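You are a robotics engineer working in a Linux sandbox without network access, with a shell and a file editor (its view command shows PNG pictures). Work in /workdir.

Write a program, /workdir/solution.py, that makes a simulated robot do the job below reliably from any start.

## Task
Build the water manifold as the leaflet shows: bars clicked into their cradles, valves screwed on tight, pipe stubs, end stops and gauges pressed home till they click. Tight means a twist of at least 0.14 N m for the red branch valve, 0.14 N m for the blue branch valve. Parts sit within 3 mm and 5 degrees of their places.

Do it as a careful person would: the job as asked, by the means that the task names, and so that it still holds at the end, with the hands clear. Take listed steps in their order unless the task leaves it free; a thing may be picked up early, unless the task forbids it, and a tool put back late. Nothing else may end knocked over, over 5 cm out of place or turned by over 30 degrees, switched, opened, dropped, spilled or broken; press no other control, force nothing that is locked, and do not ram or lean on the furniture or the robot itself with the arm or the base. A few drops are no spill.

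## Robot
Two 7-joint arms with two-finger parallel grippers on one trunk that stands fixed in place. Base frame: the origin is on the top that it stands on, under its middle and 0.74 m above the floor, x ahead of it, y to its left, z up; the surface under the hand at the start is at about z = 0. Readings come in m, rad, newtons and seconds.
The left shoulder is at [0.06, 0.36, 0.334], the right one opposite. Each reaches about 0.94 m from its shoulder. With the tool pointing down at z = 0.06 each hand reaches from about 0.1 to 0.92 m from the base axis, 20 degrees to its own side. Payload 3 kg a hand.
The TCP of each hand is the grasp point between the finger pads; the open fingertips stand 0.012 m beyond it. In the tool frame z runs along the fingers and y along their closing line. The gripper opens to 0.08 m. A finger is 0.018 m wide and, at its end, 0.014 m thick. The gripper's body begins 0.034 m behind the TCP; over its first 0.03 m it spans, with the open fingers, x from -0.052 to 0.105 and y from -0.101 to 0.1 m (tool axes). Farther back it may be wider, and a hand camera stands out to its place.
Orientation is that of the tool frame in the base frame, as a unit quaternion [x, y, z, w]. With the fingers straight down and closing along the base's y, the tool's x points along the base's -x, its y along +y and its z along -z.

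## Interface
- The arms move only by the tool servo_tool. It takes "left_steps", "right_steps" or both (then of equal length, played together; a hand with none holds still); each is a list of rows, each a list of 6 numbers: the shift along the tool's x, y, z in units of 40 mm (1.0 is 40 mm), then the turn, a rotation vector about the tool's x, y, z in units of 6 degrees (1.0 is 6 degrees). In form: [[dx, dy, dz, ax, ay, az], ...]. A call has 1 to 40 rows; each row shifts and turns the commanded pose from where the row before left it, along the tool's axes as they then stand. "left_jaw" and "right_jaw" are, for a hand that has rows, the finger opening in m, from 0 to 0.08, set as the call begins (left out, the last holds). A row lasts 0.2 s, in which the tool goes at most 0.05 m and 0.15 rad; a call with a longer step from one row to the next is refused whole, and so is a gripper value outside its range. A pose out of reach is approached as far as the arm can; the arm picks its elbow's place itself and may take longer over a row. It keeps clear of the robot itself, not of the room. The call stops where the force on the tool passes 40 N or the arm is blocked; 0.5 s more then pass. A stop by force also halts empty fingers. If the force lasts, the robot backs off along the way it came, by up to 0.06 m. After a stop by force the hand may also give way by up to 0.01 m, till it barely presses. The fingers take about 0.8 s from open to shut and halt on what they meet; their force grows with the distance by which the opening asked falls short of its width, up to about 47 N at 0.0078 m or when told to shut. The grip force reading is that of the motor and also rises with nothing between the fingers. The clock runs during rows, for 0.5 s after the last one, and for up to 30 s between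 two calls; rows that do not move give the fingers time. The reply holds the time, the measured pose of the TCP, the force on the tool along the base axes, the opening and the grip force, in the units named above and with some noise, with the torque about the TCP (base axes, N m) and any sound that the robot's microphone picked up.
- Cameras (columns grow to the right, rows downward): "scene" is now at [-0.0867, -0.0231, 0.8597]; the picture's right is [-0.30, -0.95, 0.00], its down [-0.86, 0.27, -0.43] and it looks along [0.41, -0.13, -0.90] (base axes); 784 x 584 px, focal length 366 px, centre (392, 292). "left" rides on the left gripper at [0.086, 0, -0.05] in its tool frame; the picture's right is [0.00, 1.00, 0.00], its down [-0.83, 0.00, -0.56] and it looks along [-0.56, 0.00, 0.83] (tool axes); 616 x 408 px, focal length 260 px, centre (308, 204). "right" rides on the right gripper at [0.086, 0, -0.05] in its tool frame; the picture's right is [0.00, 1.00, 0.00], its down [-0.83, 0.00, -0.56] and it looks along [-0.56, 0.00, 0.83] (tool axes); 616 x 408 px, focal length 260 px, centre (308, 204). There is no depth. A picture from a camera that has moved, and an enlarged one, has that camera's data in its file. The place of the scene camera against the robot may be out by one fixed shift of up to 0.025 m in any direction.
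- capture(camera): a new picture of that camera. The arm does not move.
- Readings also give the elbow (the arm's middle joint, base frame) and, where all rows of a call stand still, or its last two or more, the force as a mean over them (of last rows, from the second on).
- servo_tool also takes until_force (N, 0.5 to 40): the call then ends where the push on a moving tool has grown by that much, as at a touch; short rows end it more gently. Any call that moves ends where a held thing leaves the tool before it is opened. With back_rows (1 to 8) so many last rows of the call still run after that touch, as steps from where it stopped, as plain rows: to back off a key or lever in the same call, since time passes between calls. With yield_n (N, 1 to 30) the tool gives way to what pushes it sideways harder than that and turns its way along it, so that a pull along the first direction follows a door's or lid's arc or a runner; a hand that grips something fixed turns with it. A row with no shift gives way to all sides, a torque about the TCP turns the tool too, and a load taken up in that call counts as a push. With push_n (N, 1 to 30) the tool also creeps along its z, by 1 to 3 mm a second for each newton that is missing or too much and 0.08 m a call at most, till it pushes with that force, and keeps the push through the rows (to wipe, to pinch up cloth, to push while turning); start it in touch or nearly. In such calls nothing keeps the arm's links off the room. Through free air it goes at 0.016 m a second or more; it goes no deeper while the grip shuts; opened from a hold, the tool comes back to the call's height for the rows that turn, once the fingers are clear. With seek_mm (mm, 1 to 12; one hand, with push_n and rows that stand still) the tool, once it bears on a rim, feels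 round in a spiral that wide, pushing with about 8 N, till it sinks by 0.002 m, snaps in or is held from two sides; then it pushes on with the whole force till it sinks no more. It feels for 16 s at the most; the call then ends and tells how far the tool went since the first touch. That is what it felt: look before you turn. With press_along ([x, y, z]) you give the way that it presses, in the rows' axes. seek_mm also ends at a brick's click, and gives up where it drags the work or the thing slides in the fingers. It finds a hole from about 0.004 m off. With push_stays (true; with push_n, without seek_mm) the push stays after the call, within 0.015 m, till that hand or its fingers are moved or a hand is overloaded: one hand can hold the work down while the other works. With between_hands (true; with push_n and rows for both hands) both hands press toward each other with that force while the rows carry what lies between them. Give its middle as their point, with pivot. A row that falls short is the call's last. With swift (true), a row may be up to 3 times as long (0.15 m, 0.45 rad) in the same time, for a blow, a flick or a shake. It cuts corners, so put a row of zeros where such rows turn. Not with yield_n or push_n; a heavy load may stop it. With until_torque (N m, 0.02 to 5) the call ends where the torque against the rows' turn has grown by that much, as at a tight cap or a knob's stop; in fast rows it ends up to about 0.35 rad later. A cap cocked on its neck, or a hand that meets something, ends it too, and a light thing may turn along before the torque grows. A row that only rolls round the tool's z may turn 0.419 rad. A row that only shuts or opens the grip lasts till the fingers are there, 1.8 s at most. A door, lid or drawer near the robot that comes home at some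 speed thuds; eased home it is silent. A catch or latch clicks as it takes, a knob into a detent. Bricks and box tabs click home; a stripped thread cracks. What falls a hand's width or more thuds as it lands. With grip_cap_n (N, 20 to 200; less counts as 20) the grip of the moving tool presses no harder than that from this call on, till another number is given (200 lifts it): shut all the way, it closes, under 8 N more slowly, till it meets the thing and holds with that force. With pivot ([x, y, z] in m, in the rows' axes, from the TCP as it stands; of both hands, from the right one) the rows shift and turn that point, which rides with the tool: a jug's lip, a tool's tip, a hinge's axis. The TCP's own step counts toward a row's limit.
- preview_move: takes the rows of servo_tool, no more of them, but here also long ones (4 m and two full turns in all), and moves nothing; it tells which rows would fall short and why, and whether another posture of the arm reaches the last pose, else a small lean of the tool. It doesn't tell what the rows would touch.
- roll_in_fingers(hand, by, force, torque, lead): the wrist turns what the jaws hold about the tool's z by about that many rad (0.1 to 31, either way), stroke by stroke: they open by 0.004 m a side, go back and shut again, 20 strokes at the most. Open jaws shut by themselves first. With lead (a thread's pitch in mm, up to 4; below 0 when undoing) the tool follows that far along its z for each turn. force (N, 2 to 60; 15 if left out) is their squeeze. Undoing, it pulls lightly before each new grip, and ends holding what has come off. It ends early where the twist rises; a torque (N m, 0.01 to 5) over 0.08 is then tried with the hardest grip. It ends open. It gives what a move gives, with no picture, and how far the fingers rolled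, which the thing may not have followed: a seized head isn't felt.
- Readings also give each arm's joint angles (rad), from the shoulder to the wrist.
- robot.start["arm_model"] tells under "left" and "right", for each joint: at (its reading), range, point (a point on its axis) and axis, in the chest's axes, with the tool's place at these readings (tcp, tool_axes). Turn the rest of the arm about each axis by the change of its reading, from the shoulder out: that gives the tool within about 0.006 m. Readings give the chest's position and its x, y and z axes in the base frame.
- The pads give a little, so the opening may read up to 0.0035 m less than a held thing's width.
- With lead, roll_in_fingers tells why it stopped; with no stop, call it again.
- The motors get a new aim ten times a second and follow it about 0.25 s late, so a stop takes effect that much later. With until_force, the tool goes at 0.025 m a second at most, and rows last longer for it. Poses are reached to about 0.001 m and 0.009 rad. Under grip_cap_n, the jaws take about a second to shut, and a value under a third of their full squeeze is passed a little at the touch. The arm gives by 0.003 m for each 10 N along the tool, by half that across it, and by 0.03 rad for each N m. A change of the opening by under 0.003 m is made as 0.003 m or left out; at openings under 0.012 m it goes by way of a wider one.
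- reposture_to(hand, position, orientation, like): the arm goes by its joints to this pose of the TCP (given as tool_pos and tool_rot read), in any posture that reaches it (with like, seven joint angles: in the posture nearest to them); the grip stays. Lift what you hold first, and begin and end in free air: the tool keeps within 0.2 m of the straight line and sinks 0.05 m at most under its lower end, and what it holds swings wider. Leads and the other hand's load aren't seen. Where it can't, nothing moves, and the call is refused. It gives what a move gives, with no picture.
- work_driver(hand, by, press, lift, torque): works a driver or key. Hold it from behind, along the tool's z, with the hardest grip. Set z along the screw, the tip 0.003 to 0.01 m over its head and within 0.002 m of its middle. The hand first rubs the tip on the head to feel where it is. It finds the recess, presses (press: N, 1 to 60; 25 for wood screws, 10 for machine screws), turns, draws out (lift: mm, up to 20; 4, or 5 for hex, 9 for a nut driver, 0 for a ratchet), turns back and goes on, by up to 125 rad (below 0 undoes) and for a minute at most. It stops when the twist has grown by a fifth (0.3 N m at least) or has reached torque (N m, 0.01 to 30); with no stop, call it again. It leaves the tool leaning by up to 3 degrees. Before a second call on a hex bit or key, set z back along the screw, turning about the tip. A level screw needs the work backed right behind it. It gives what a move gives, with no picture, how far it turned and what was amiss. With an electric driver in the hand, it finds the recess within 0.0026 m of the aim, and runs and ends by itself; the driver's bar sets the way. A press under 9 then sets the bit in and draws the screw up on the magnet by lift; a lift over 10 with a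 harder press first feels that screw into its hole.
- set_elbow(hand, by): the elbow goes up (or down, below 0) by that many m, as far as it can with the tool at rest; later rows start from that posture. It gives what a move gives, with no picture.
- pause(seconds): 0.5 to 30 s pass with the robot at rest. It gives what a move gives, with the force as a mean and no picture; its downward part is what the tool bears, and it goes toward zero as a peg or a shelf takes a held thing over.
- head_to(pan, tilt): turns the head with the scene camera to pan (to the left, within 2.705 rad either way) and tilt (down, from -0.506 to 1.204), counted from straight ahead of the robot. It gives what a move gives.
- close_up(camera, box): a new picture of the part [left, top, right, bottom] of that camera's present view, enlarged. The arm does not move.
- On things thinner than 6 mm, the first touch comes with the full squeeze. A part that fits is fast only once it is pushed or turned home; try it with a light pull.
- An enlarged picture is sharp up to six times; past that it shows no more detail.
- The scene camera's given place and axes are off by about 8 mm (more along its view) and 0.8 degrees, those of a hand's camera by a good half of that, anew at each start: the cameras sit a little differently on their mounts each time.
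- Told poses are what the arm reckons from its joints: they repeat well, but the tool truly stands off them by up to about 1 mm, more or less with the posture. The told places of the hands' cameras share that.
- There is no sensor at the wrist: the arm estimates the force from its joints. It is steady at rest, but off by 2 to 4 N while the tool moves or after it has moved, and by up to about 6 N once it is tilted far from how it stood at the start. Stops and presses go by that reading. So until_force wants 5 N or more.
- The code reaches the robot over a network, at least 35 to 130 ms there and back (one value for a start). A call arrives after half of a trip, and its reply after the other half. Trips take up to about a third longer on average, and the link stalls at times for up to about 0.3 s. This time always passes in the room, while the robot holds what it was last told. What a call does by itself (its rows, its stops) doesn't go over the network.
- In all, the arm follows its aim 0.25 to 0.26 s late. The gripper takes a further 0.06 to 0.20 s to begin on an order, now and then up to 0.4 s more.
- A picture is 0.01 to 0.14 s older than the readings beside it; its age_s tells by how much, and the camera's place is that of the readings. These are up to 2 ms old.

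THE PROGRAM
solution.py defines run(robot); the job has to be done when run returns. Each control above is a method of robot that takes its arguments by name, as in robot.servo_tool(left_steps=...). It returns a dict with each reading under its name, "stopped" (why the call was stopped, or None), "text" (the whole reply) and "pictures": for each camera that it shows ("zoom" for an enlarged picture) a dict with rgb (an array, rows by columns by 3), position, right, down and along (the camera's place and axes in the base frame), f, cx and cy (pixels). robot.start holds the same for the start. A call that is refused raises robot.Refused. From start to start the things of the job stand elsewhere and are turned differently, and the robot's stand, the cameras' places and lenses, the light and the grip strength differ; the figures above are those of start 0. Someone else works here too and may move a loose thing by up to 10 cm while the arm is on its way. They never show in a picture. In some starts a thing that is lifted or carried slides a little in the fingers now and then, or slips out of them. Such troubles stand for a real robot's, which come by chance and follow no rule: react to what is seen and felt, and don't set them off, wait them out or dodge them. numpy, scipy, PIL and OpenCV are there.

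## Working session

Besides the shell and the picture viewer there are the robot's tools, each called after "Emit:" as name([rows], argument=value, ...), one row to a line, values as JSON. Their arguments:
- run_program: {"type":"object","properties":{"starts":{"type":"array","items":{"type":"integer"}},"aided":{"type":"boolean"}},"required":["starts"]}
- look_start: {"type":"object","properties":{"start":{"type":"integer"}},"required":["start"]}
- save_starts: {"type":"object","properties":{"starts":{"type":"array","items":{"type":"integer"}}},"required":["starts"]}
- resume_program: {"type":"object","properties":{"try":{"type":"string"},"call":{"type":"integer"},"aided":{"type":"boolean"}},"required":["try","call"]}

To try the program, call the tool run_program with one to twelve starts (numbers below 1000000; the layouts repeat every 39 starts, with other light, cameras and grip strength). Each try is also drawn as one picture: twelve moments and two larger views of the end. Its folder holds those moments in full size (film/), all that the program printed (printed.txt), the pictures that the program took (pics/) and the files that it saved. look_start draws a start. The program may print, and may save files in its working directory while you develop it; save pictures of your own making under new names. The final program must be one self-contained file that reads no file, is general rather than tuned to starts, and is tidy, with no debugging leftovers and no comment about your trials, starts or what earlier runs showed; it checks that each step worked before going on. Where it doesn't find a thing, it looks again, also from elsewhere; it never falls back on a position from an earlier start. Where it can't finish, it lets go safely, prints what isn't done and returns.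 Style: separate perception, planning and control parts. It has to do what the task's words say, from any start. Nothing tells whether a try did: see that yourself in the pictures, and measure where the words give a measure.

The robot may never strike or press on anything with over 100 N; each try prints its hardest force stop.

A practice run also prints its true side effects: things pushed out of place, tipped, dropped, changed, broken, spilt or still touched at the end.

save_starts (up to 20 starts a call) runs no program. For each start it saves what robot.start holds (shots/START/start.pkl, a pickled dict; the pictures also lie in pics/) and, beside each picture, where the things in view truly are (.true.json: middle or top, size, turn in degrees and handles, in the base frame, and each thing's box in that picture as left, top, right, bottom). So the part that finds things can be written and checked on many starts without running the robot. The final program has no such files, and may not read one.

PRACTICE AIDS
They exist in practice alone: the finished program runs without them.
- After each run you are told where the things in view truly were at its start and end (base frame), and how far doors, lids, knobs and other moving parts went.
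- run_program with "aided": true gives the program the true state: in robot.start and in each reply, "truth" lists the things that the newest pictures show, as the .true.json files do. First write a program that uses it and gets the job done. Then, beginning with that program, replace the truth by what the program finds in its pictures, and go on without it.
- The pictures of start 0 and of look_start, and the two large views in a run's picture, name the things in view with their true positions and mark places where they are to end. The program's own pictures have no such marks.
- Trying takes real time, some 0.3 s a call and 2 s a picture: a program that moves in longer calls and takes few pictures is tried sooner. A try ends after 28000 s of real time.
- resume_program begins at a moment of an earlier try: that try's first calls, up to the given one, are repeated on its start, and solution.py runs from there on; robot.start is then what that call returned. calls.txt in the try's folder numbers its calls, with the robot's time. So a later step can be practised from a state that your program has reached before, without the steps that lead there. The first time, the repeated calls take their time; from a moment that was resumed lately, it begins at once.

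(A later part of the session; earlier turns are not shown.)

Emit:
run_program(starts=[54,56,57,59,60,61,62,63,66,67,68,69])

```text
start 54: the program crashed; ended at 6428 s after 4931 calls; force stops 0; side effects: none; picture: runs/042_start54/film.png
truly, at the start (base frame, m): hot manifold bar middle [0.233, 0.207, 0.02], turned -92.0 degrees; red branch valve middle [0.538, -0.089, 0.014], turned -16.0 degrees; long red pipe stub middle [0.421, 0.225, 0.055], turned -95.0 degrees; pressure gauge middle [0.108, 0.098, 0.02], turned 154.0 degrees; red branch valve middle [0.327, 0.234, 0.029], turned -77.0 degrees; short red pipe stub middle [0.415, 0.165, 0.04], turned -95.0 degrees; end stop middle [0.52, 0.149, 0.013], turned -89.0 degrees; red branch valve middle [0.31, 0.404, 0.014], turned -42.0 degrees; short red pipe stub middle [0.409, 0.105, 0.04], turned -95.0 degrees; end stop middle [0.439, 0.351, 0.013], turned -83.0 degrees; blue branch valve middle [0.429, -0.139, 0.014], turned 68.0 degrees; short blue pipe stub middle [0.354, -0.31, 0.04], turned -79.0 degrees; end stop middle [0.495, -0.342, 0.013], turned -123.0 degrees; blue branch valve middle [0.6, -0.47, 0.014], turned -40.0 degrees; short blue pipe stub middle [0.366, -0.369, 0.04], turned -79.0 degrees; end stop middle [0.288, -0.475, 0.013], turned -102.0 degrees
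truly, at the end (base frame, m): hot manifold bar middle [0.268, -0.1, 0.04], turned 90.0 degrees; red branch valve middle [0.538, -0.089, 0.014], turned -16.0 degrees; long red pipe stub middle [0.421, 0.225, 0.055], turned -95.0 degrees; pressure gauge middle [0.108, 0.098, 0.02], turned 154.0 degrees; red branch valve middle [0.327, 0.234, 0.029], turned -77.0 degrees; short red pipe stub middle [0.415, 0.165, 0.04], turned -95.0 degrees; end stop middle [0.52, 0.149, 0.013], turned -89.0 degrees; red branch valve middle [0.31, 0.404, 0.014], turned -42.0 degrees; short red pipe stub middle [0.409, 0.105, 0.04], turned -95.0 degrees; end stop middle [0.439, 0.351, 0.013], turned -83.0 degrees; cold manifold bar middle [0.362, -0.1, 0.041], turned 90.0 degrees; blue branch valve middle [0.358, -0.02, 0.078], turned -89.0 degrees; short blue pipe stub middle [0.354, -0.31, 0.04], turned -79.0 degrees; end stop middle [0.495, -0.342, 0.013], turned -123.0 degrees; blue branch valve middle [0.361, -0.096, 0.078], turned -159.0 degrees; short blue pipe stub middle [0.366, -0.369, 0.04], turned -79.0 degrees
CRASH RuntimeError('dev guard')
Traceback (most recent call last):
  File "solution.py", line 3009, in run
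    job.finish();_log('END',[str(p.part) for p in job.places if not p.done],'real',round(time.time()-t0),'cpu',round(time.process_time()))
    ~~~~~~~~~~^^
  File "solution.py", line 2894, in finish
    undone += ["a part that sprang out is not clicked in again"] * (self.body.clicks < self.clicks_due())
              ~~~~~~~~~~~~~~~~~~~~~~~~~~~~~~~~~~~~~~~~~~~~~~~~~~~^~~~~~~~~~~~~~~~~~~~~~~~~~~~~~~~~~~~~~~~
TypeError: can't multiply sequence by non-int of type 'numpy.bool'

start 56: the program crashed; ended at 7679 s after 5768 calls; force stops 1, the hardest at 40 N; side effects: none; picture: runs/042_start56/film.png
truly, at the start (base frame, m): hot manifold bar middle [0.144, 0.114, 0.02], turned -101.0 degrees; red branch valve middle [0.503, 0.075, 0.014], turned 94.0 degrees; long red pipe stub middle [0.325, 0.178, 0.055], turned -65.0 degrees; pressure gauge middle [0.488, -0.042, 0.02], turned 81.0 degrees; red branch valve middle [0.579, 0.144, 0.014], turned -112.0 degrees; short red pipe stub middle [0.35, 0.124, 0.04], turned -65.0 degrees; end stop middle [0.464, 0.185, 0.013], turned -81.0 degrees; red branch valve middle [0.547, 0.32, 0.014], turned -156.0 degrees; short red pipe stub middle [0.376, 0.07, 0.04], turned -65.0 degrees; end stop middle [0.401, 0.243, 0.013], turned -91.0 degrees; cold manifold bar middle [0.198, -0.598, 0.014], turned 40.0 degrees; blue branch valve middle [0.271, -0.374, 0.014], turned -93.0 degrees; short blue pipe stub middle [0.354, -0.382, 0.04], turned -63.0 degrees; end stop middle [0.475, -0.378, 0.013], turned -110.0 degrees; blue branch valve middle [0.474, -0.628, 0.014], turned -92.0 degrees; short blue pipe stub middle [0.382, -0.435, 0.04], turned -63.0 degrees
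truly, at the end (base frame, m): hot manifold bar middle [0.268, -0.15, 0.041], turned 90.0 degrees; red branch valve middle [0.265, -0.228, 0.078], turned -131.0 degrees; long red pipe stub middle [0.325, 0.178, 0.055], turned -65.0 degrees; pressure gauge middle [0.488, -0.042, 0.02], turned 81.0 degrees; red branch valve middle [0.579, 0.144, 0.014], turned -112.0 degrees; short red pipe stub middle [0.35, 0.124, 0.04], turned -65.0 degrees; end stop middle [0.464, 0.185, 0.013], turned -81.0 degrees; red branch valve middle [0.547, 0.32, 0.014], turned -156.0 degrees; short red pipe stub middle [0.376, 0.07, 0.04], turned -65.0 degrees; end stop middle [0.401, 0.243, 0.013], turned -91.0 degrees; cold manifold bar middle [0.362, -0.15, 0.04], turned -90.0 degrees; blue branch valve middle [0.358, -0.23, 0.077], turned -92.0 degrees; short blue pipe stub middle [0.354, -0.382, 0.04], turned -63.0 degrees; end stop middle [0.475, -0.378, 0.013], turned -110.0 degrees; blue branch valve middle [0.359, -0.068, 0.077], turned -130.0 degrees; short blue pipe stub middle [0.382, -0.435, 0.04], turned -63.0 degrees
CRASH RuntimeError('dev guard')
Traceback (most recent call last):
  File "solution.py", line 3009, in run
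    job.finish();_log('END',[str(p.part) for p in job.places if not p.done],'real',round(time.time()-t0),'cpu',round(time.process_time()))
    ~~~~~~~~~~^^
  File "solution.py", line 2894, in finish
    undone += ["a part that sprang out is not clicked in again"] * (self.body.clicks < self.clicks_due())
              ~~~~~~~~~~~~~~~~~~~~~~~~~~~~~~~~~~~~~~~~~~~~~~~~~~~^~~~~~~~~~~~~~~~~~~~~~~~~~~~~~~~~~~~~~~~
TypeError: can't multiply sequence by non-int of type 'numpy.bool'

start 57: the program crashed; ended at 7445 s after 5788 calls; force stops 0; side effects: none; picture: runs/042_start57/film.png
truly, at the start (base frame, m): hot manifold bar middle [0.256, 0.05, 0.02], turned -88.0 degrees; red branch valve middle [0.437, -0.128, 0.014], turned 145.0 degrees; long red pipe stub middle [0.362, 0.166, 0.055], turned -66.0 degrees; pressure gauge middle [0.184, -0.004, 0.02], turned 61.0 degrees; red branch valve middle [0.312, -0.022, 0.029], turned -82.0 degrees; short red pipe stub middle [0.386, 0.111, 0.04], turned -66.0 degrees; end stop middle [0.471, -0.052, 0.013], turned -113.0 degrees; red branch valve middle [0.358, 0.284, 0.014], turned 91.0 degrees; short red pipe stub middle [0.41, 0.056, 0.04], turned -66.0 degrees; end stop middle [0.543, 0.134, 0.013], turned -81.0 degrees; blue branch valve middle [0.337, -0.423, 0.014], turned 168.0 degrees; short blue pipe stub middle [0.392, -0.526, 0.04], turned -87.0 degrees; end stop middle [0.466, -0.396, 0.013], turned -57.0 degrees; blue branch valve middle [0.265, -0.505, 0.014], turned 14.0 degrees; short blue pipe stub middle [0.394, -0.586, 0.04], turned -87.0 degrees; end stop middle [0.503, -0.549, 0.013], turned -101.0 degrees
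truly, at the end (base frame, m): hot manifold bar middle [0.268, -0.25, 0.041], turned -90.0 degrees; red branch valve middle [0.437, -0.128, 0.014], turned 145.0 degrees; long red pipe stub middle [0.362, 0.166, 0.055], turned -66.0 degrees; pressure gauge middle [0.184, -0.004, 0.02], turned 61.0 degrees; red branch valve middle [0.266, -0.327, 0.078], turned -149.0 degrees; short red pipe stub middle [0.386, 0.111, 0.04], turned -66.0 degrees; end stop middle [0.471, -0.052, 0.013], turned -113.0 degrees; red branch valve middle [0.358, 0.284, 0.014], turned 91.0 degrees; short red pipe stub middle [0.41, 0.056, 0.04], turned -66.0 degrees; end stop middle [0.543, 0.134, 0.013], turned -81.0 degrees; cold manifold bar middle [0.362, -0.25, 0.04], turned -90.0 degrees; blue branch valve middle [0.358, -0.17, 0.077], turned -89.0 degrees; short blue pipe stub middle [0.392, -0.526, 0.04], turned -87.0 degrees; end stop middle [0.466, -0.396, 0.013], turned -57.0 degrees; blue branch valve middle [0.36, -0.326, 0.077], turned -150.0 degrees; short blue pipe stub middle [0.394, -0.586, 0.04], turned -87.0 degrees
CRASH RuntimeError('dev guard')
Traceback (most recent call last):
  File "solution.py", line 3009, in run
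    job.finish();_log('END',[str(p.part) for p in job.places if not p.done],'real',round(time.time()-t0),'cpu',round(time.process_time()))
    ~~~~~~~~~~^^
  File "solution.py", line 2894, in finish
    undone += ["a part that sprang out is not clicked in again"] * (self.body.clicks < self.clicks_due())
              ~~~~~~~~~~~~~~~~~~~~~~~~~~~~~~~~~~~~~~~~~~~~~~~~~~~^~~~~~~~~~~~~~~~~~~~~~~~~~~~~~~~~~~~~~~~
TypeError: can't multiply sequence by non-int of type 'numpy.bool'

start 59: the program crashed; ended at 7103 s after 5681 calls; force stops 2, the hardest at 40 N; side effects: none; picture: runs/042_start59/film.png
truly, at the start (base frame, m): hot manifold bar middle [0.194, 0.066, 0.02], turned -93.0 degrees; red branch valve middle [0.433, -0.089, 0.014], turned -113.0 degrees; long red pipe stub middle [0.377, 0.209, 0.055], turned -82.0 degrees; pressure gauge middle [0.497, 0.01, 0.02], turned -17.0 degrees; red branch valve middle [0.291, 0.132, 0.014], turned -47.0 degrees; short red pipe stub middle [0.385, 0.149, 0.04], turned -82.0 degrees; end stop middle [0.453, 0.189, 0.013], turned -97.0 degrees; red branch valve middle [0.269, 0.22, 0.014], turned -65.0 degrees; short red pipe stub middle [0.394, 0.09, 0.04], turned -82.0 degrees; end stop middle [0.562, 0.204, 0.013], turned -61.0 degrees; cold manifold bar middle [0.205, -0.507, 0.014], turned 23.0 degrees; blue branch valve middle [0.517, -0.199, 0.014], turned 164.0 degrees; short blue pipe stub middle [0.398, -0.357, 0.04], turned -82.0 degrees; end stop middle [0.503, -0.294, 0.013], turned -85.0 degrees; blue branch valve middle [0.543, -0.586, 0.014], turned 55.0 degrees; short blue pipe stub middle [0.407, -0.417, 0.04], turned -82.0 degrees
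truly, at the end (base frame, m): hot manifold bar middle [0.268, -0.15, 0.04], turned -90.0 degrees; red branch valve middle [0.258, -0.723, 0.014], turned 90.0 degrees; long red pipe stub middle [0.377, 0.209, 0.055], turned -82.0 degrees; pressure gauge middle [0.497, 0.01, 0.02], turned -17.0 degrees; red branch valve middle [0.291, 0.132, 0.014], turned -47.0 degrees; short red pipe stub middle [0.385, 0.149, 0.04], turned -82.0 degrees; end stop middle [0.453, 0.189, 0.013], turned -97.0 degrees; red branch valve middle [0.269, 0.22, 0.014], turned -65.0 degrees; short red pipe stub middle [0.394, 0.09, 0.04], turned -82.0 degrees; end stop middle [0.562, 0.204, 0.013], turned -61.0 degrees; cold manifold bar middle [0.362, -0.15, 0.04], turned 90.0 degrees; blue branch valve middle [0.36, -0.226, 0.077], turned -160.0 degrees; short blue pipe stub middle [0.398, -0.357, 0.04], turned -82.0 degrees; end stop middle [0.503, -0.294, 0.013], turned -85.0 degrees; blue branch valve middle [0.36, -0.146, 0.077], turned -158.0 degrees; short blue pipe stub middle [0.407, -0.417, 0.04], turned -82.0 degrees
CRASH RuntimeError('dev guard')
Traceback (most recent call last):
  File "solution.py", line 3009, in run
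    job.finish();_log('END',[str(p.part) for p in job.places if not p.done],'real',round(time.time()-t0),'cpu',round(time.process_time()))
    ~~~~~~~~~~^^
  File "solution.py", line 2894, in finish
    undone += ["a part that sprang out is not clicked in again"] * (self.body.clicks < self.clicks_due())
              ~~~~~~~~~~~~~~~~~~~~~~~~~~~~~~~~~~~~~~~~~~~~~~~~~~~^~~~~~~~~~~~~~~~~~~~~~~~~~~~~~~~~~~~~~~~
TypeError: can't multiply sequence by non-int of type 'numpy.bool'

start 60: the program crashed; ended at 7877 s after 5863 calls; force stops 1, the hardest at 40 N; side effects: none; picture: runs/042_start60/film.png
truly, at the start (base frame, m): red branch valve middle [0.46, 0.262, 0.014], turned -57.0 degrees; long red pipe stub middle [0.41, 0.627, 0.055], turned -108.0 degrees; pressure gauge middle [0.474, 0.428, 0.02], turned 37.0 degrees; red branch valve middle [0.297, 0.551, 0.029], turned -122.0 degrees; short red pipe stub middle [0.391, 0.57, 0.04], turned -108.0 degrees; end stop middle [0.473, 0.525, 0.013], turned -81.0 degrees; red branch valve middle [0.341, 0.727, 0.014], turned 38.0 degrees; short red pipe stub middle [0.372, 0.513, 0.04], turned -108.0 degrees; end stop middle [0.503, 0.62, 0.013], turned -169.0 degrees; cold manifold bar middle [0.232, -0.058, 0.02], turned -98.0 degrees; blue branch valve middle [0.142, 0.167, 0.014], turned -104.0 degrees; short blue pipe stub middle [0.413, 0.048, 0.04], turned -90.0 degrees; end stop middle [0.494, 0.147, 0.013], turned -90.0 degrees; blue branch valve middle [0.526, -0.189, 0.014], turned -161.0 degrees; short blue pipe stub middle [0.413, -0.012, 0.04], turned -90.0 degrees; end stop middle [0.594, 0.024, 0.013], turned -53.0 degrees
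truly, at the end (base frame, m): hot manifold bar middle [0.268, 0.25, 0.04], turned -90.0 degrees; red branch valve middle [0.46, 0.262, 0.014], turned -57.0 degrees; long red pipe stub middle [0.41, 0.627, 0.055], turned -108.0 degrees; pressure gauge middle [0.474, 0.428, 0.02], turned 37.0 degrees; red branch valve middle [0.266, 0.174, 0.077], turned -152.0 degrees; short red pipe stub middle [0.391, 0.57, 0.04], turned -108.0 degrees; end stop middle [0.473, 0.525, 0.013], turned -81.0 degrees; red branch valve middle [0.341, 0.727, 0.014], turned 38.0 degrees; short red pipe stub middle [0.372, 0.513, 0.04], turned -108.0 degrees; end stop middle [0.503, 0.62, 0.013], turned -169.0 degrees; cold manifold bar middle [0.362, 0.25, 0.04], turned -90.0 degrees; blue branch valve middle [0.36, 0.174, 0.077], turned -159.0 degrees; short blue pipe stub middle [0.413, 0.048, 0.04], turned -90.0 degrees; end stop middle [0.494, 0.147, 0.013], turned -90.0 degrees; blue branch valve middle [0.361, 0.254, 0.077], turned -161.0 degrees; short blue pipe stub middle [0.413, -0.012, 0.04], turned -90.0 degrees
CRASH RuntimeError('dev guard')
Traceback (most recent call last):
  File "solution.py", line 3009, in run
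    job.finish();_log('END',[str(p.part) for p in job.places if not p.done],'real',round(time.time()-t0),'cpu',round(time.process_time()))
    ~~~~~~~~~~^^
  File "solution.py", line 2894, in finish
    undone += ["a part that sprang out is not clicked in again"] * (self.body.clicks < self.clicks_due())
              ~~~~~~~~~~~~~~~~~~~~~~~~~~~~~~~~~~~~~~~~~~~~~~~~~~~^~~~~~~~~~~~~~~~~~~~~~~~~~~~~~~~~~~~~~~~
TypeError: can't multiply sequence by non-int of type 'numpy.bool'

start 61: the program crashed; ended at 7324 s after 5785 calls; force stops 0; side effects: none; picture: runs/042_start61/film.png
truly, at the start (base frame, m): hot manifold bar middle [0.171, -0.053, 0.02], turned -93.0 degrees; red branch valve middle [0.254, -0.01, 0.014], turned -148.0 degrees; long red pipe stub middle [0.419, 0.117, 0.055], turned -88.0 degrees; pressure gauge middle [0.442, -0.207, 0.02], turned -110.0 degrees; red branch valve middle [0.256, 0.078, 0.029], turned -87.0 degrees; short red pipe stub middle [0.422, 0.057, 0.04], turned -88.0 degrees; end stop middle [0.497, 0.046, 0.013], turned -71.0 degrees; red branch valve middle [0.556, 0.129, 0.014], turned -9.0 degrees; short red pipe stub middle [0.424, -0.003, 0.04], turned -88.0 degrees; end stop middle [0.586, 0.037, 0.013], turned -106.0 degrees; blue branch valve middle [0.19, -0.461, 0.014], turned 68.0 degrees; short blue pipe stub middle [0.371, -0.53, 0.04], turned -83.0 degrees; end stop middle [0.444, -0.553, 0.013], turned 51.0 degrees; blue branch valve middle [0.248, -0.616, 0.014], turned 33.0 degrees; short blue pipe stub middle [0.378, -0.59, 0.04], turned -83.0 degrees; end stop middle [0.453, -0.613, 0.013], turned -91.0 degrees
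truly, at the end (base frame, m): hot manifold bar middle [0.268, -0.25, 0.04], turned 90.0 degrees; red branch valve middle [0.254, -0.01, 0.014], turned -148.0 degrees; long red pipe stub middle [0.419, 0.117, 0.055], turned -88.0 degrees; pressure gauge middle [0.442, -0.207, 0.02], turned -110.0 degrees; red branch valve middle [0.256, 0.078, 0.029], turned -87.0 degrees; short red pipe stub middle [0.422, 0.057, 0.04], turned -88.0 degrees; end stop middle [0.497, 0.046, 0.013], turned -71.0 degrees; red branch valve middle [0.556, 0.129, 0.014], turned -9.0 degrees; short red pipe stub middle [0.424, -0.003, 0.04], turned -88.0 degrees; end stop middle [0.586, 0.037, 0.013], turned -106.0 degrees; cold manifold bar middle [0.362, -0.25, 0.04], turned 90.0 degrees; blue branch valve middle [0.36, -0.326, 0.077], turned -156.0 degrees; short blue pipe stub middle [0.371, -0.53, 0.04], turned -83.0 degrees; end stop middle [0.444, -0.553, 0.013], turned 51.0 degrees; blue branch valve middle [0.361, -0.246, 0.077], turned -159.0 degrees; short blue pipe stub middle [0.378, -0.59, 0.04], turned -83.0 degrees
CRASH RuntimeError('dev guard')
Traceback (most recent call last):
  File "solution.py", line 3009, in run
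    job.finish();_log('END',[str(p.part) for p in job.places if not p.done],'real',round(time.time()-t0),'cpu',round(time.process_time()))
    ~~~~~~~~~~^^
  File "solution.py", line 2894, in finish
    undone += ["a part that sprang out is not clicked in again"] * (self.body.clicks < self.clicks_due())
              ~~~~~~~~~~~~~~~~~~~~~~~~~~~~~~~~~~~~~~~~~~~~~~~~~~~^~~~~~~~~~~~~~~~~~~~~~~~~~~~~~~~~~~~~~~~
TypeError: can't multiply sequence by non-int of type 'numpy.bool'

start 62: the program crashed; ended at 6961 s after 5432 calls; force stops 2, the hardest at 40 N; side effects: none; picture: runs/042_start62/film.png
truly, at the start (base frame, m): hot manifold bar middle [0.16, 0.166, 0.02], turned -91.0 degrees; red branch valve middle [0.484, 0.002, 0.014], turned -162.0 degrees; long red pipe stub middle [0.402, 0.243, 0.055], turned -92.0 degrees; pressure gauge middle [0.385, 0.053, 0.02], turned 15.0 degrees; red branch valve middle [0.222, 0.121, 0.029], turned -115.0 degrees; short red pipe stub middle [0.401, 0.183, 0.04], turned -92.0 degrees; end stop middle [0.461, 0.132, 0.013], turned -68.0 degrees; red branch valve middle [0.301, 0.199, 0.014], turned -163.0 degrees; short red pipe stub middle [0.399, 0.124, 0.04], turned -92.0 degrees; end stop middle [0.577, 0.131, 0.013], turned -124.0 degrees; cold manifold bar middle [0.113, -0.555, 0.014], turned 166.0 degrees; blue branch valve middle [0.196, -0.198, 0.014], turned 174.0 degrees; short blue pipe stub middle [0.388, -0.374, 0.04], turned -91.0 degrees; end stop middle [0.468, -0.401, 0.013], turned -77.0 degrees; blue branch valve middle [0.296, -0.426, 0.029], turned -84.0 degrees; short blue pipe stub middle [0.387, -0.434, 0.04], turned -91.0 degrees
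truly, at the end (base frame, m): hot manifold bar middle [0.268, -0.15, 0.04], turned -90.0 degrees; red branch valve middle [0.484, 0.002, 0.014], turned -162.0 degrees; long red pipe stub middle [0.402, 0.243, 0.055], turned -92.0 degrees; pressure gauge middle [0.385, 0.053, 0.02], turned 15.0 degrees; red branch valve middle [0.264, -0.23, 0.077], turned -90.0 degrees; short red pipe stub middle [0.401, 0.183, 0.04], turned -92.0 degrees; end stop middle [0.461, 0.132, 0.013], turned -68.0 degrees; red branch valve middle [0.301, 0.199, 0.014], turned -163.0 degrees; short red pipe stub middle [0.399, 0.124, 0.04], turned -92.0 degrees; end stop middle [0.577, 0.131, 0.013], turned -124.0 degrees; cold manifold bar middle [0.362, -0.15, 0.04], turned -90.0 degrees; blue branch valve middle [0.358, -0.23, 0.077], turned -91.0 degrees; short blue pipe stub middle [0.388, -0.374, 0.04], turned -91.0 degrees; end stop middle [0.468, -0.401, 0.013], turned -77.0 degrees; blue branch valve middle [0.359, -0.067, 0.077], turned -131.0 degrees; short blue pipe stub middle [0.387, -0.434, 0.04], turned -91.0 degrees
CRASH RuntimeError('dev guard')
Traceback (most recent call last):
  File "solution.py", line 3009, in run
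    job.finish();_log('END',[str(p.part) for p in job.places if not p.done],'real',round(time.time()-t0),'cpu',round(time.process_time()))
    ~~~~~~~~~~^^
  File "solution.py", line 2894, in finish
    undone += ["a part that sprang out is not clicked in again"] * (self.body.clicks < self.clicks_due())
              ~~~~~~~~~~~~~~~~~~~~~~~~~~~~~~~~~~~~~~~~~~~~~~~~~~~^~~~~~~~~~~~~~~~~~~~~~~~~~~~~~~~~~~~~~~~
TypeError: can't multiply sequence by non-int of type 'numpy.bool'

start 63: the program crashed; ended at 7207 s after 5734 calls; force stops 0; side effects: none; picture: runs/042_start63/film.png
truly, at the start (base frame, m): hot manifold bar middle [0.146, 0.008, 0.02], turned -123.0 degrees; red branch valve middle [0.168, -0.208, 0.014], turned 105.0 degrees; long red pipe stub middle [0.286, 0.112, 0.055], turned -101.0 degrees; pressure gauge middle [0.386, 0.018, 0.02], turned -168.0 degrees; red branch valve middle [0.624, -0.012, 0.014], turned 67.0 degrees; short red pipe stub middle [0.275, 0.053, 0.04], turned -101.0 degrees; end stop middle [0.464, 0.027, 0.013], turned -59.0 degrees; red branch valve middle [0.211, 0.213, 0.014], turned 3.0 degrees; short red pipe stub middle [0.264, -0.005, 0.04], turned -101.0 degrees; end stop middle [0.341, 0.204, 0.013], turned -125.0 degrees; blue branch valve middle [0.417, -0.41, 0.014], turned -76.0 degrees; short blue pipe stub middle [0.398, -0.502, 0.04], turned -79.0 degrees; end stop middle [0.483, -0.4, 0.013], turned -109.0 degrees; blue branch valve middle [0.29, -0.706, 0.014], turned -2.0 degrees; short blue pipe stub middle [0.409, -0.561, 0.04], turned -79.0 degrees; end stop middle [0.485, -0.497, 0.013], turned -91.0 degrees
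truly, at the end (base frame, m): hot manifold bar middle [0.268, -0.25, 0.04], turned -90.0 degrees; red branch valve middle [0.168, -0.208, 0.014], turned 105.0 degrees; long red pipe stub middle [0.286, 0.112, 0.055], turned -101.0 degrees; pressure gauge middle [0.386, 0.018, 0.02], turned -168.0 degrees; red branch valve middle [0.624, -0.012, 0.014], turned 67.0 degrees; short red pipe stub middle [0.275, 0.053, 0.04], turned -101.0 degrees; end stop middle [0.464, 0.027, 0.013], turned -59.0 degrees; red branch valve middle [0.211, 0.213, 0.014], turned 3.0 degrees; short red pipe stub middle [0.264, -0.005, 0.04], turned -101.0 degrees; end stop middle [0.341, 0.204, 0.013], turned -125.0 degrees; cold manifold bar middle [0.362, -0.25, 0.04], turned -90.0 degrees; blue branch valve middle [0.358, -0.25, 0.077], turned -89.0 degrees; short blue pipe stub middle [0.398, -0.502, 0.04], turned -79.0 degrees; end stop middle [0.483, -0.4, 0.013], turned -109.0 degrees; blue branch valve middle [0.36, -0.326, 0.077], turned -152.0 degrees; short blue pipe stub middle [0.409, -0.561, 0.04], turned -79.0 degrees
CRASH RuntimeError('dev guard')
Traceback (most recent call last):
  File "solution.py", line 3009, in run
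    job.finish();_log('END',[str(p.part) for p in job.places if not p.done],'real',round(time.time()-t0),'cpu',round(time.process_time()))
    ~~~~~~~~~~^^
  File "solution.py", line 2894, in finish
    undone += ["a part that sprang out is not clicked in again"] * (self.body.clicks < self.clicks_due())
              ~~~~~~~~~~~~~~~~~~~~~~~~~~~~~~~~~~~~~~~~~~~~~~~~~~~^~~~~~~~~~~~~~~~~~~~~~~~~~~~~~~~~~~~~~~~
TypeError: can't multiply sequence by non-int of type 'numpy.bool'

start 66: the program crashed; ended at 7523 s after 6037 calls; force stops 0; side effects: none; picture: runs/042_start66/film.png
truly, at the start (base frame, m): hot manifold bar middle [0.201, 0.079, 0.02], turned -73.0 degrees; red branch valve middle [0.169, -0.144, 0.014], turned -95.0 degrees; long red pipe stub middle [0.36, 0.084, 0.055], turned -62.0 degrees; pressure gauge middle [0.501, -0.201, 0.02], turned -43.0 degrees; red branch valve middle [0.292, 0.063, 0.029], turned -92.0 degrees; short red pipe stub middle [0.388, 0.031, 0.04], turned -62.0 degrees; end stop middle [0.539, 0.004, 0.013], turned -53.0 degrees; red branch valve middle [0.282, 0.183, 0.014], turned -93.0 degrees; short red pipe stub middle [0.416, -0.022, 0.04], turned -62.0 degrees; end stop middle [0.356, 0.161, 0.013], turned -100.0 degrees; blue branch valve middle [0.507, -0.41, 0.014], turned -31.0 degrees; short blue pipe stub middle [0.331, -0.468, 0.04], turned -81.0 degrees; end stop middle [0.507, -0.515, 0.013], turned -126.0 degrees; blue branch valve middle [0.467, -0.639, 0.014], turned -64.0 degrees; short blue pipe stub middle [0.34, -0.527, 0.04], turned -81.0 degrees; end stop middle [0.404, -0.61, 0.013], turned -93.0 degrees
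truly, at the end (base frame, m): hot manifold bar middle [0.268, -0.25, 0.04], turned -90.0 degrees; red branch valve middle [0.169, -0.144, 0.014], turned -95.0 degrees; long red pipe stub middle [0.36, 0.084, 0.055], turned -62.0 degrees; pressure gauge middle [0.501, -0.201, 0.02], turned -43.0 degrees; red branch valve middle [0.292, 0.063, 0.029], turned -92.0 degrees; short red pipe stub middle [0.388, 0.031, 0.04], turned -62.0 degrees; end stop middle [0.539, 0.004, 0.013], turned -53.0 degrees; red branch valve middle [0.282, 0.183, 0.014], turned -93.0 degrees; short red pipe stub middle [0.416, -0.022, 0.04], turned -62.0 degrees; end stop middle [0.356, 0.161, 0.013], turned -100.0 degrees; cold manifold bar middle [0.362, -0.25, 0.04], turned -90.0 degrees; blue branch valve middle [0.36, -0.167, 0.077], turned -150.0 degrees; short blue pipe stub middle [0.331, -0.468, 0.04], turned -81.0 degrees; end stop middle [0.507, -0.515, 0.013], turned -126.0 degrees; blue branch valve middle [0.36, -0.326, 0.077], turned -152.0 degrees; short blue pipe stub middle [0.34, -0.527, 0.04], turned -81.0 degrees
CRASH RuntimeError('dev guard')
Traceback (most recent call last):
  File "solution.py", line 3009, in run
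    job.finish();_log('END',[str(p.part) for p in job.places if not p.done],'real',round(time.time()-t0),'cpu',round(time.process_time()))
    ~~~~~~~~~~^^
  File "solution.py", line 2894, in finish
    undone += ["a part that sprang out is not clicked in again"] * (self.body.clicks < self.clicks_due())
              ~~~~~~~~~~~~~~~~~~~~~~~~~~~~~~~~~~~~~~~~~~~~~~~~~~~^~~~~~~~~~~~~~~~~~~~~~~~~~~~~~~~~~~~~~~~
TypeError: can't multiply sequence by non-int of type 'numpy.bool'

start 67: the program crashed; ended at 7721 s after 5938 calls; force stops 0; side effects: none; picture: runs/042_start67/film.png
truly, at the start (base frame, m): hot manifold bar middle [0.205, 0.08, 0.02], turned -75.0 degrees; red branch valve middle [0.109, -0.118, 0.014], turned -159.0 degrees; long red pipe stub middle [0.411, 0.16, 0.055], turned -86.0 degrees; pressure gauge middle [0.513, -0.079, 0.02], turned -82.0 degrees; red branch valve middle [0.318, 0.078, 0.014], turned 18.0 degrees; short red pipe stub middle [0.414, 0.1, 0.04], turned -86.0 degrees; end stop middle [0.501, -0.014, 0.013], turned -77.0 degrees; red branch valve middle [0.341, 0.21, 0.014], turned 73.0 degrees; short red pipe stub middle [0.418, 0.04, 0.04], turned -86.0 degrees; end stop middle [0.496, 0.092, 0.013], turned -70.0 degrees; cold manifold bar middle [0.196, -0.525, 0.014], turned -170.0 degrees; blue branch valve middle [0.495, -0.339, 0.014], turned 0.0 degrees; short blue pipe stub middle [0.419, -0.522, 0.04], turned -91.0 degrees; end stop middle [0.413, -0.449, 0.013], turned -118.0 degrees; blue branch valve middle [0.559, -0.524, 0.014], turned 141.0 degrees; short blue pipe stub middle [0.418, -0.582, 0.04], turned -91.0 degrees
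truly, at the end (base frame, m): hot manifold bar middle [0.268, -0.25, 0.04], turned -90.0 degrees; red branch valve middle [0.109, -0.118, 0.014], turned -159.0 degrees; long red pipe stub middle [0.411, 0.16, 0.055], turned -86.0 degrees; pressure gauge middle [0.513, -0.079, 0.02], turned -82.0 degrees; red branch valve middle [0.318, 0.078, 0.014], turned 18.0 degrees; short red pipe stub middle [0.414, 0.1, 0.04], turned -86.0 degrees; end stop middle [0.501, -0.014, 0.013], turned -77.0 degrees; red branch valve middle [0.341, 0.21, 0.014], turned 73.0 degrees; short red pipe stub middle [0.418, 0.04, 0.04], turned -86.0 degrees; end stop middle [0.496, 0.092, 0.013], turned -70.0 degrees; cold manifold bar middle [0.362, -0.249, 0.041], turned -90.0 degrees; blue branch valve middle [0.361, -0.166, 0.078], turned -153.0 degrees; short blue pipe stub middle [0.419, -0.522, 0.04], turned -91.0 degrees; end stop middle [0.413, -0.449, 0.013], turned -118.0 degrees; blue branch valve middle [0.36, -0.326, 0.078], turned -150.0 degrees; short blue pipe stub middle [0.418, -0.582, 0.04], turned -91.0 degrees
CRASH RuntimeError('dev guard')
Traceback (most recent call last):
  File "solution.py", line 3009, in run
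    job.finish();_log('END',[str(p.part) for p in job.places if not p.done],'real',round(time.time()-t0),'cpu',round(time.process_time()))
    ~~~~~~~~~~^^
  File "solution.py", line 2894, in finish
    undone += ["a part that sprang out is not clicked in again"] * (self.body.clicks < self.clicks_due())
              ~~~~~~~~~~~~~~~~~~~~~~~~~~~~~~~~~~~~~~~~~~~~~~~~~~~^~~~~~~~~~~~~~~~~~~~~~~~~~~~~~~~~~~~~~~~
TypeError: can't multiply sequence by non-int of type 'numpy.bool'

start 68: the program crashed; ended at 7579 s after 5849 calls; force stops 1, the hardest at 40 N; side effects: none; picture: runs/042_start68/film.png
truly, at the start (base frame, m): hot manifold bar middle [0.189, 0.064, 0.02], turned -109.0 degrees; red branch valve middle [0.481, -0.017, 0.014], turned -87.0 degrees; long red pipe stub middle [0.41, 0.11, 0.055], turned -87.0 degrees; pressure gauge middle [0.151, -0.216, 0.02], turned -50.0 degrees; red branch valve middle [0.329, -0.029, 0.014], turned -155.0 degrees; short red pipe stub middle [0.412, 0.05, 0.04], turned -87.0 degrees; end stop middle [0.487, 0.074, 0.013], turned -86.0 degrees; red branch valve middle [0.371, 0.231, 0.014], turned -149.0 degrees; short red pipe stub middle [0.415, -0.01, 0.04], turned -87.0 degrees; end stop middle [0.512, 0.119, 0.013], turned -69.0 degrees; blue branch valve middle [0.459, -0.27, 0.014], turned -100.0 degrees; short blue pipe stub middle [0.364, -0.466, 0.04], turned -112.0 degrees; end stop middle [0.439, -0.412, 0.013], turned -109.0 degrees; blue branch valve middle [0.33, -0.723, 0.014], turned -128.0 degrees; short blue pipe stub middle [0.341, -0.521, 0.04], turned -112.0 degrees; end stop middle [0.425, -0.593, 0.013], turned -97.0 degrees
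truly, at the end (base frame, m): hot manifold bar middle [0.268, -0.25, 0.04], turned -90.0 degrees; red branch valve middle [0.481, -0.017, 0.014], turned -87.0 degrees; long red pipe stub middle [0.41, 0.11, 0.055], turned -87.0 degrees; pressure gauge middle [0.151, -0.216, 0.02], turned -50.0 degrees; red branch valve middle [0.329, -0.029, 0.014], turned -155.0 degrees; short red pipe stub middle [0.412, 0.05, 0.04], turned -87.0 degrees; end stop middle [0.487, 0.074, 0.013], turned -86.0 degrees; red branch valve middle [0.371, 0.231, 0.014], turned -149.0 degrees; short red pipe stub middle [0.415, -0.01, 0.04], turned -87.0 degrees; end stop middle [0.512, 0.119, 0.013], turned -69.0 degrees; cold manifold bar middle [0.362, -0.25, 0.04], turned -90.0 degrees; blue branch valve middle [0.359, -0.247, 0.077], turned -133.0 degrees; short blue pipe stub middle [0.364, -0.466, 0.04], turned -112.0 degrees; end stop middle [0.439, -0.412, 0.013], turned -109.0 degrees; blue branch valve middle [0.36, -0.326, 0.077], turned -153.0 degrees; short blue pipe stub middle [0.341, -0.521, 0.04], turned -112.0 degrees
CRASH RuntimeError('dev guard')
Traceback (most recent call last):
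  File "solution.py", line 3009, in run
    job.finish();_log('END',[str(p.part) for p in job.places if not p.done],'real',round(time.time()-t0),'cpu',round(time.process_time()))
    ~~~~~~~~~~^^
  File "solution.py", line 2894, in finish
    undone += ["a part that sprang out is not clicked in again"] * (self.body.clicks < self.clicks_due())
              ~~~~~~~~~~~~~~~~~~~~~~~~~~~~~~~~~~~~~~~~~~~~~~~~~~~^~~~~~~~~~~~~~~~~~~~~~~~~~~~~~~~~~~~~~~~
TypeError: can't multiply sequence by non-int of type 'numpy.bool'

start 69: the program crashed; ended at 6984 s after 5404 calls; force stops 0; side effects: none; picture: runs/042_start69/film.png
truly, at the start (base frame, m): hot manifold bar middle [0.122, 0.107, 0.02], turned -103.0 degrees; red branch valve middle [0.049, -0.095, 0.014], turned 10.0 degrees; long red pipe stub middle [0.276, 0.22, 0.055], turned -70.0 degrees; pressure gauge middle [0.384, -0.112, 0.02], turned -120.0 degrees; red branch valve middle [0.256, 0.013, 0.029], turned -59.0 degrees; short red pipe stub middle [0.297, 0.164, 0.04], turned -70.0 degrees; end stop middle [0.415, 0.107, 0.013], turned -109.0 degrees; red branch valve middle [0.525, 0.159, 0.014], turned -164.0 degrees; short red pipe stub middle [0.317, 0.107, 0.04], turned -70.0 degrees; end stop middle [0.536, 0.093, 0.013], turned -119.0 degrees; blue branch valve middle [0.117, -0.212, 0.014], turned 61.0 degrees; short blue pipe stub middle [0.276, -0.409, 0.04], turned -57.0 degrees; end stop middle [0.432, -0.446, 0.013], turned -80.0 degrees; blue branch valve middle [0.286, -0.685, 0.014], turned -16.0 degrees; short blue pipe stub middle [0.309, -0.459, 0.04], turned -57.0 degrees; end stop middle [0.34, -0.585, 0.013], turned -82.0 degrees
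truly, at the end (base frame, m): hot manifold bar middle [0.218, -0.2, 0.04], turned 90.0 degrees; red branch valve middle [0.049, -0.095, 0.014], turned 10.0 degrees; long red pipe stub middle [0.276, 0.22, 0.055], turned -70.0 degrees; pressure gauge middle [0.384, -0.112, 0.02], turned -120.0 degrees; red branch valve middle [0.256, 0.013, 0.029], turned -59.0 degrees; short red pipe stub middle [0.297, 0.164, 0.04], turned -70.0 degrees; end stop middle [0.415, 0.107, 0.013], turned -109.0 degrees; red branch valve middle [0.525, 0.159, 0.014], turned -164.0 degrees; short red pipe stub middle [0.317, 0.107, 0.04], turned -70.0 degrees; end stop middle [0.536, 0.093, 0.013], turned -119.0 degrees; cold manifold bar middle [0.312, -0.2, 0.04], turned -90.0 degrees; blue branch valve middle [0.308, -0.28, 0.077], turned -89.0 degrees; end stop middle [0.432, -0.446, 0.013], turned -80.0 degrees; blue branch valve middle [0.309, -0.117, 0.077], turned -131.0 degrees; short blue pipe stub middle [0.309, -0.459, 0.04], turned -57.0 degrees; end stop middle [0.34, -0.585, 0.013], turned -82.0 degrees
CRASH RuntimeError('dev guard')
Traceback (most recent call last):
  File "solution.py", line 3009, in run
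    job.finish();_log('END',[str(p.part) for p in job.places if not p.done],'real',round(time.time()-t0),'cpu',round(time.process_time()))
    ~~~~~~~~~~^^
  File "solution.py", line 2894, in finish
    undone += ["a part that sprang out is not clicked in again"] * (self.body.clicks < self.clicks_due())
              ~~~~~~~~~~~~~~~~~~~~~~~~~~~~~~~~~~~~~~~~~~~~~~~~~~~^~~~~~~~~~~~~~~~~~~~~~~~~~~~~~~~~~~~~~~~
TypeError: can't multiply sequence by non-int of type 'numpy.bool'
```

```bash
cd /workdir && grep -h RESULT runs/042_start*/log.txt | awk '{print $4,$5,$6,$7,$8,$9,$10}' | sort | head -150 | column -c 200
```

```text
bash: column: command not found
```

```bash
cd /workdir && grep -n -A60 'SCREW' runs/042_start63/log.txt | head -120 | cut -c1-200
```

```text
(no output)
```

```bash
cd /workdir && ls runs/042_start63 | head; ls runs/042_start63 | wc -l; ls -la runs/042_start63 | grep -v jpg; cat runs/042_start63/printed.txt | head; df -h /workdir
```

```text
calls.pkl
calls.txt
dump.pkl
film
film.png
log.txt
o0132_hold.jpg
o0139_hold.jpg
o0162_hold.jpg
o0170_hold.jpg
30
total 10064
drwxr-xr-x   4 agent agent    4096 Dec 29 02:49 .
drwxr-xr-x 177 agent agent    4096 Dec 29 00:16 ..
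-rw-r--r--   1 agent agent 6641927 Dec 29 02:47 calls.pkl
-rw-r--r--   1 agent agent  138668 Jan  1  1970 calls.txt
-rw-r--r--   1 agent agent  411782 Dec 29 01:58 dump.pkl
drwxr-xr-x   2 agent agent    4096 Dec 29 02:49 film
-rw-r--r--   1 agent agent 1539957 Jan  1  1970 film.png
-rw-r--r--   1 agent agent   21064 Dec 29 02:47 log.txt
drwxr-xr-x   2 agent agent   45056 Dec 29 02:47 pics
-rw-r--r--   1 agent agent     802 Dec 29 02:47 printed.txt
-rw-r--r--   1 agent agent    4683 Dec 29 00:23 scene.pkl
-rw-r--r--   1 agent agent    4683 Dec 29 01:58 scene_last.pkl
-rw-r--r--   1 agent agent  155083 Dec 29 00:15 solution.py
CRASH RuntimeError('dev guard')
Traceback (most recent call last):
  File "solution.py", line 3009, in run
    job.finish();_log('END',[str(p.part) for p in job.places if not p.done],'real',round(time.time()-t0),'cpu',round(time.process_time()))
    ~~~~~~~~~~^^
  File "solution.py", line 2894, in finish
Filesystem      Size  Used Avail Use% Mounted on
/dev/vda        252G   17G   65G  21% /
```

```bash
cd /workdir && grep -a -n 'SCREW\|valve 0\|RESULT\|RESTART\|drove\|screwed\|SETBACK' runs/042_start63/log.txt | head -150 | cut -c1-160
```

```text
46: 470.0 #336   valve 0.00 [-0.2, -0.4, 6.0] [0.0, 0.0, 3.5]
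47: 470.0 #336   RESTART
48: 505.6 #365   valve 0.00 [0.4, -0.3, 6.6] [0.0, 0.0, -21.7]
49: 505.6 #365   RESTART
50: 540.6 #393   valve 0.00 [0.5, -0.2, 6.8] [0.0, 0.0, -37.9]
51: 540.6 #393   RESTART
52: 574.2 #420   valve 0.00 [0.5, -0.1, 6.4] [0.0, 0.0, -66.2]
53: 676.7 #498   drove 4 True 3.0
54: 682.3 #506   valve 0.00 [0.4, -0.2, 1.3] [0.0, 0.0, -61.3]
55: 682.3 #506 RESULT 2 left 0 -66.2 -61.3 True 3.0
56: 788.6 #586   drove -3.02 False -0.06
57: 793.2 #594   valve 0.00 [-0.1, -0.2, 4.8] [0.0, 0.0, -1.3]
58: 793.2 #594   RESTART
59: 821.0 #618   valve 0.00 [0.2, -0.3, 5.0] [0.0, 0.0, 0.5]
60: 908.4 #684   drove 4 False 2.28
61: 913.4 #692   valve 0.00 [0.3, -0.2, 1.1] [0.0, 0.0, -60.9]
62: 913.4 #692 RESULT 0 left 1 0.5 -60.9 False 2.28
64: 920.9 #702   valve 0.00 [0.5, -0.3, 1.2] [0.0, 0.0, -60.5]
65: 920.9 #702   RESTART
66: 962.2 #734   valve 0.00 [0.2, -0.2, 1.2] [0.0, 0.0, -22.6]
67: 962.2 #734   RESTART
68:1002.3 #766   valve 0.00 [-0.0, -0.2, 1.3] [0.0, 0.0, 1.2]
69:1020.9 #780   drove 4 False 0.28
70:1025.8 #788   valve 0.00 [0.4, -0.2, 1.2] [0.0, 0.0, -61.4]
71:1025.8 #788 RESULT 1 left 0 1.2 -61.4 False 0.28
72:1130.8 #867   drove -3.02 False -2.78
73:1135.3 #875   valve 0.00 [0.3, -0.4, 5.5] [0.0, 0.0, 70.6]
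74:1135.3 #875   RESTART
76:1169.7 #901   valve 0.00 [0.1, -0.4, 5.1] [0.0, 0.0, 9.3]
77:1169.7 #901   RESTART
78:1203.8 #928   valve 0.00 [-0.1, -0.1, 4.8] [0.0, 0.0, 0.9]
79:1289.9 #993   drove 4 False 2.28
80:1294.8 #1001   valve 0.00 [0.1, -0.2, 1.1] [0.0, 0.0, -60.8]
81:1294.8 #1001 RESULT 2 left 1 0.9 -60.8 False 2.28
83:1302.3 #1011   valve 0.00 [0.3, -0.4, 1.2] [0.0, 0.0, -60.9]
84:1302.3 #1011   RESTART
85:1336.5 #1038   valve 0.00 [0.2, -0.3, 1.4] [0.0, 0.0, -22.2]
86:1336.5 #1038   RESTART
87:1369.1 #1065   valve 0.00 [0.1, -0.3, 1.4] [0.0, 0.0, 0.7]
88:1387.8 #1079   drove 4 False 0.28
89:1392.7 #1087   valve 0.00 [0.3, -0.3, 1.4] [0.0, 0.0, -60.5]
90:1392.7 #1087 RESULT 0 left 0 0.7 -60.5 False 0.28
91:1498.0 #1166   drove -3.02 False -2.78
92:1502.5 #1174   valve 0.00 [0.3, -0.3, 5.3] [0.0, 0.0, -18.9]
93:1502.5 #1174   RESTART
94:1543.9 #1207   valve 0.00 [-0.0, -0.3, 5.0] [0.0, 0.0, 1.2]
95:1631.5 #1273   drove 4 False 2.28
96:1636.4 #1281   valve 0.00 [0.3, -0.2, 1.3] [0.0, 0.0, -60.9]
97:1636.4 #1281 RESULT 1 left 1 1.2 -60.9 False 2.28
99:1644.0 #1291   valve 0.00 [-0.0, -0.2, 1.0] [0.0, 0.0, -60.3]
100:1644.0 #1291   RESTART
101:1677.2 #1317   valve 0.00 [0.1, -0.3, 1.1] [0.0, 0.0, -21.7]
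102:1677.2 #1317   RESTART
103:1704.7 #1340   valve 0.00 [-0.0, -0.3, 1.1] [0.0, 0.0, 1.3]
104:1723.5 #1354   drove 4 False 0.28
105:1728.4 #1362   valve 0.00 [0.2, -0.4, 1.0] [0.0, 0.0, -61.1]
106:1728.4 #1362 RESULT 2 left 0 1.3 -61.1 False 0.28
107:1833.9 #1441   drove -3.02 False -2.78
108:1838.5 #1449   valve 0.00 [0.4, -0.2, 5.2] [0.0, 0.0, -4.5]
109:1838.5 #1449   RESTART
110:1870.7 #1476   valve 0.00 [-0.0, -0.2, 4.8] [0.0, 0.0, 0.9]
111:1958.2 #1542   drove 4 False 2.28
112:1963.2 #1550   valve 0.00 [-0.0, -0.2, 0.9] [0.0, 0.0, -61.4]
113:1963.2 #1550 RESULT 0 left 1 0.9 -61.4 False 2.28
115:1970.8 #1560   valve 0.00 [0.1, -0.2, 1.0] [0.0, 0.0, -60.9]
116:1970.8 #1560   RESTART
117:2012.5 #1592   valve 0.00 [0.1, -0.4, 1.1] [0.0, 0.0, -22.2]
118:2012.5 #1592   RESTART
119:2052.8 #1624   valve 0.00 [0.1, -0.2, 1.3] [0.0, 0.0, 0.7]
120:2072.0 #1638   drove 4 False 0.28
121:2077.0 #1646   valve 0.00 [-0.2, -0.3, 0.9] [0.0, 0.0, -61.1]
122:2077.0 #1646 RESULT 1 left 0 0.7 -61.1 False 0.28
123:2182.3 #1725   drove -3.02 False -2.78
124:2186.8 #1733   valve 0.00 [0.2, -0.2, 5.4] [0.0, 0.0, 69.2]
125:2186.8 #1733   RESTART
126:2218.6 #1758   valve 0.00 [0.3, -0.3, 5.1] [0.0, 0.0, 8.4]
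127:2218.6 #1758   RESTART
128:2257.1 #1788   valve 0.00 [0.1, -0.1, 4.8] [0.0, 0.0, 0.7]
129:2345.3 #1854   drove 4 False 2.28
130:2350.2 #1862   valve 0.00 [0.5, -0.3, 1.5] [0.0, 0.0, -60.6]
131:2350.2 #1862 RESULT 2 left 1 0.7 -60.6 False 2.28
133:2357.8 #1872   valve 0.00 [0.4, -0.1, 1.3] [0.0, 0.0, -60.7]
134:2357.8 #1872   RESTART
135:2390.6 #1898   valve 0.00 [0.3, -0.3, 1.1] [0.0, 0.0, -22.8]
136:2390.6 #1898   RESTART
137:2417.8 #1921   valve 0.00 [0.2, -0.4, 1.5] [0.0, 0.0, 1.2]
138:2436.4 #1935   drove 4 False 0.28
139:2441.3 #1943   valve 0.00 [0.4, -0.2, 1.1] [0.0, 0.0, -61.1]
140:2441.3 #1943 RESULT 0 left 0 1.2 -61.1 False 0.28
141:2546.1 #2022   drove -3.02 False -2.78
142:2550.6 #2030   valve 0.00 [0.1, -0.2, 5.0] [0.0, 0.0, -4.5]
143:2550.6 #2030   RESTART
144:2591.2 #2063   valve 0.00 [-0.0, -0.4, 4.7] [0.0, 0.0, 0.8]
145:2678.7 #2129   drove 4 False 2.28
146:2683.6 #2137   valve 0.00 [0.1, -0.2, 1.2] [0.0, 0.0, -61.0]
147:2683.6 #2137 RESULT 1 left 1 0.8 -61.0 False 2.28
166:2835.7 #2241   valve 0.00 [0.1, -0.3, 6.3] [0.0, 0.0, 0.6]
167:2835.7 #2241   RESTART
168:2868.7 #2267   valve 0.00 [0.3, -0.2, 6.4] [0.0, 0.0, -22.8]
169:2868.7 #2267   RESTART
170:2900.5 #2293   valve 0.00 [-0.2, -0.4, 6.2] [0.0, 0.0, 1.6]
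171:3007.5 #2376   drove 4 True 3.0
172:3012.8 #2384   valve 0.00 [0.2, -0.3, 1.2] [0.0, 0.0, 1.2]
173:3012.8 #2384 RESULT 2 left 0 1.6 1.2 True 3.0
174:3125.5 #2469   drove -3.02 False -0.06
175:3130.5 #2477   valve 0.00 [-0.2, -0.2, 4.1] [0.0, 0.0, 2.7]
176:3130.5 #2477   RESTART
177:3161.2 #2503   valve 0.00 [0.2, -0.1, 4.5] [0.0, 0.0, 0.8]
178:3234.6 #2559   drove 4 False 2.06
179:3240.9 #2567   valve 0.00 [0.1, -0.3, 1.1] [0.0, 0.0, 1.1]
180:3240.9 #2567 RESULT 0 left 1 0.8 1.1 False 2.06
182:3248.8 #2577   valve 0.00 [0.2, -0.2, 1.1] [0.0, 0.0, 1.4]
183:3248.8 #2577   RESTART
184:3287.7 #2608   valve 0.00 [0.2, -0.3, 0.8] [0.0, 0.0, 0.7]
185:3303.3 #2619   drove 4 False 0.11
186:3307.8 #2627   valve 0.00 [0.1, -0.2, 1.0] [0.0, 0.0, 0.6]
187:3307.8 #2627 RESULT 1 left 0 0.7 0.6 False 0.11
188:3412.2 #2706   drove -3.02 False -2.94
189:3416.6 #2714   valve 0.00 [0.4, -0.3, 5.1] [0.0, 0.0, 60.1]
190:3416.6 #2714   RESTART
191:3453.9 #2743   valve 0.00 [0.0, -0.2, 4.3] [0.0, 0.0, 9.7]
192:3453.9 #2743   RESTART
193:3486.9 #2770   valve 0.00 [0.1, -0.3, 4.6] [0.0, 0.0, 1.1]
194:3565.1 #2829   drove 4 False 2.17
195:3570.8 #2837   valve 0.00 [-0.0, -0.1, 0.8] [0.0, 0.0, 1.5]
196:3570.8 #2837 RESULT 2 left 1 1.1 1.5 False 2.17
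198:3578.7 #2847   valve 0.00 [-0.0, -0.1, 1.0] [0.0, 0.0, 1.2]
199:3578.7 #2847   RESTART
200:3611.9 #2874   valve 0.00 [-0.0, -0.3, 1.0] [0.0, 0.0, 1.0]
201:3627.8 #2885   drove 4 False 0.11
202:3632.4 #2893   valve 0.00 [0.0, -0.3, 0.8] [0.0, 0.0, 1.0]
203:3632.4 #2893 RESULT 0 left 0 1.0 1.0 False 0.11
204:3737.1 #2972   drove -3.02 False -2.94
205:3741.6 #2980   valve 0.00 [0.2, -0.1, 5.8] [0.0, 0.0, 173.2]
206:3741.6 #2980   RESTART
207:3787.6 #3013   valve 0.00 [0.4, -0.2, 4.8] [0.0, 0.0, 0.6]
208:3866.1 #3072   drove 4 False 2.17
209:3871.8 #3080   valve 0.00 [0.4, -0.3, 1.1] [0.0, 0.0, 1.1]
210:3871.8 #3080 RESULT 1 left 1 0.6 1.1 False 2.17
212:3879.4 #3090   valve 0.00 [0.2, -0.4, 0.9] [0.0, 0.0, 1.6]
213:3879.4 #3090   RESTART
214:3912.4 #3117   valve 0.00 [0.2, -0.2, 1.1] [0.0, 0.0, 1.0]
215:3928.4 #3128   drove 4 False 0.11
216:3932.9 #3136   valve 0.00 [0.3, -0.4, 1.1] [0.0, 0.0, 1.2]
217:3932.9 #3136 RESULT 2 left 0 1.0 1.2 False 0.11
218:4037.9 #3215   drove -3.02 False -2.94
219:4042.4 #3223   valve 0.00 [0.6, -0.3, 5.2] [0.0, 0.0, 71.8]
220:4042.4 #3223   RESTART
222:4074.1 #3248   valve 0.00 [0.3, -0.4, 4.6] [0.0, 0.0, 8.5]
223:4074.1 #3248   RESTART
```

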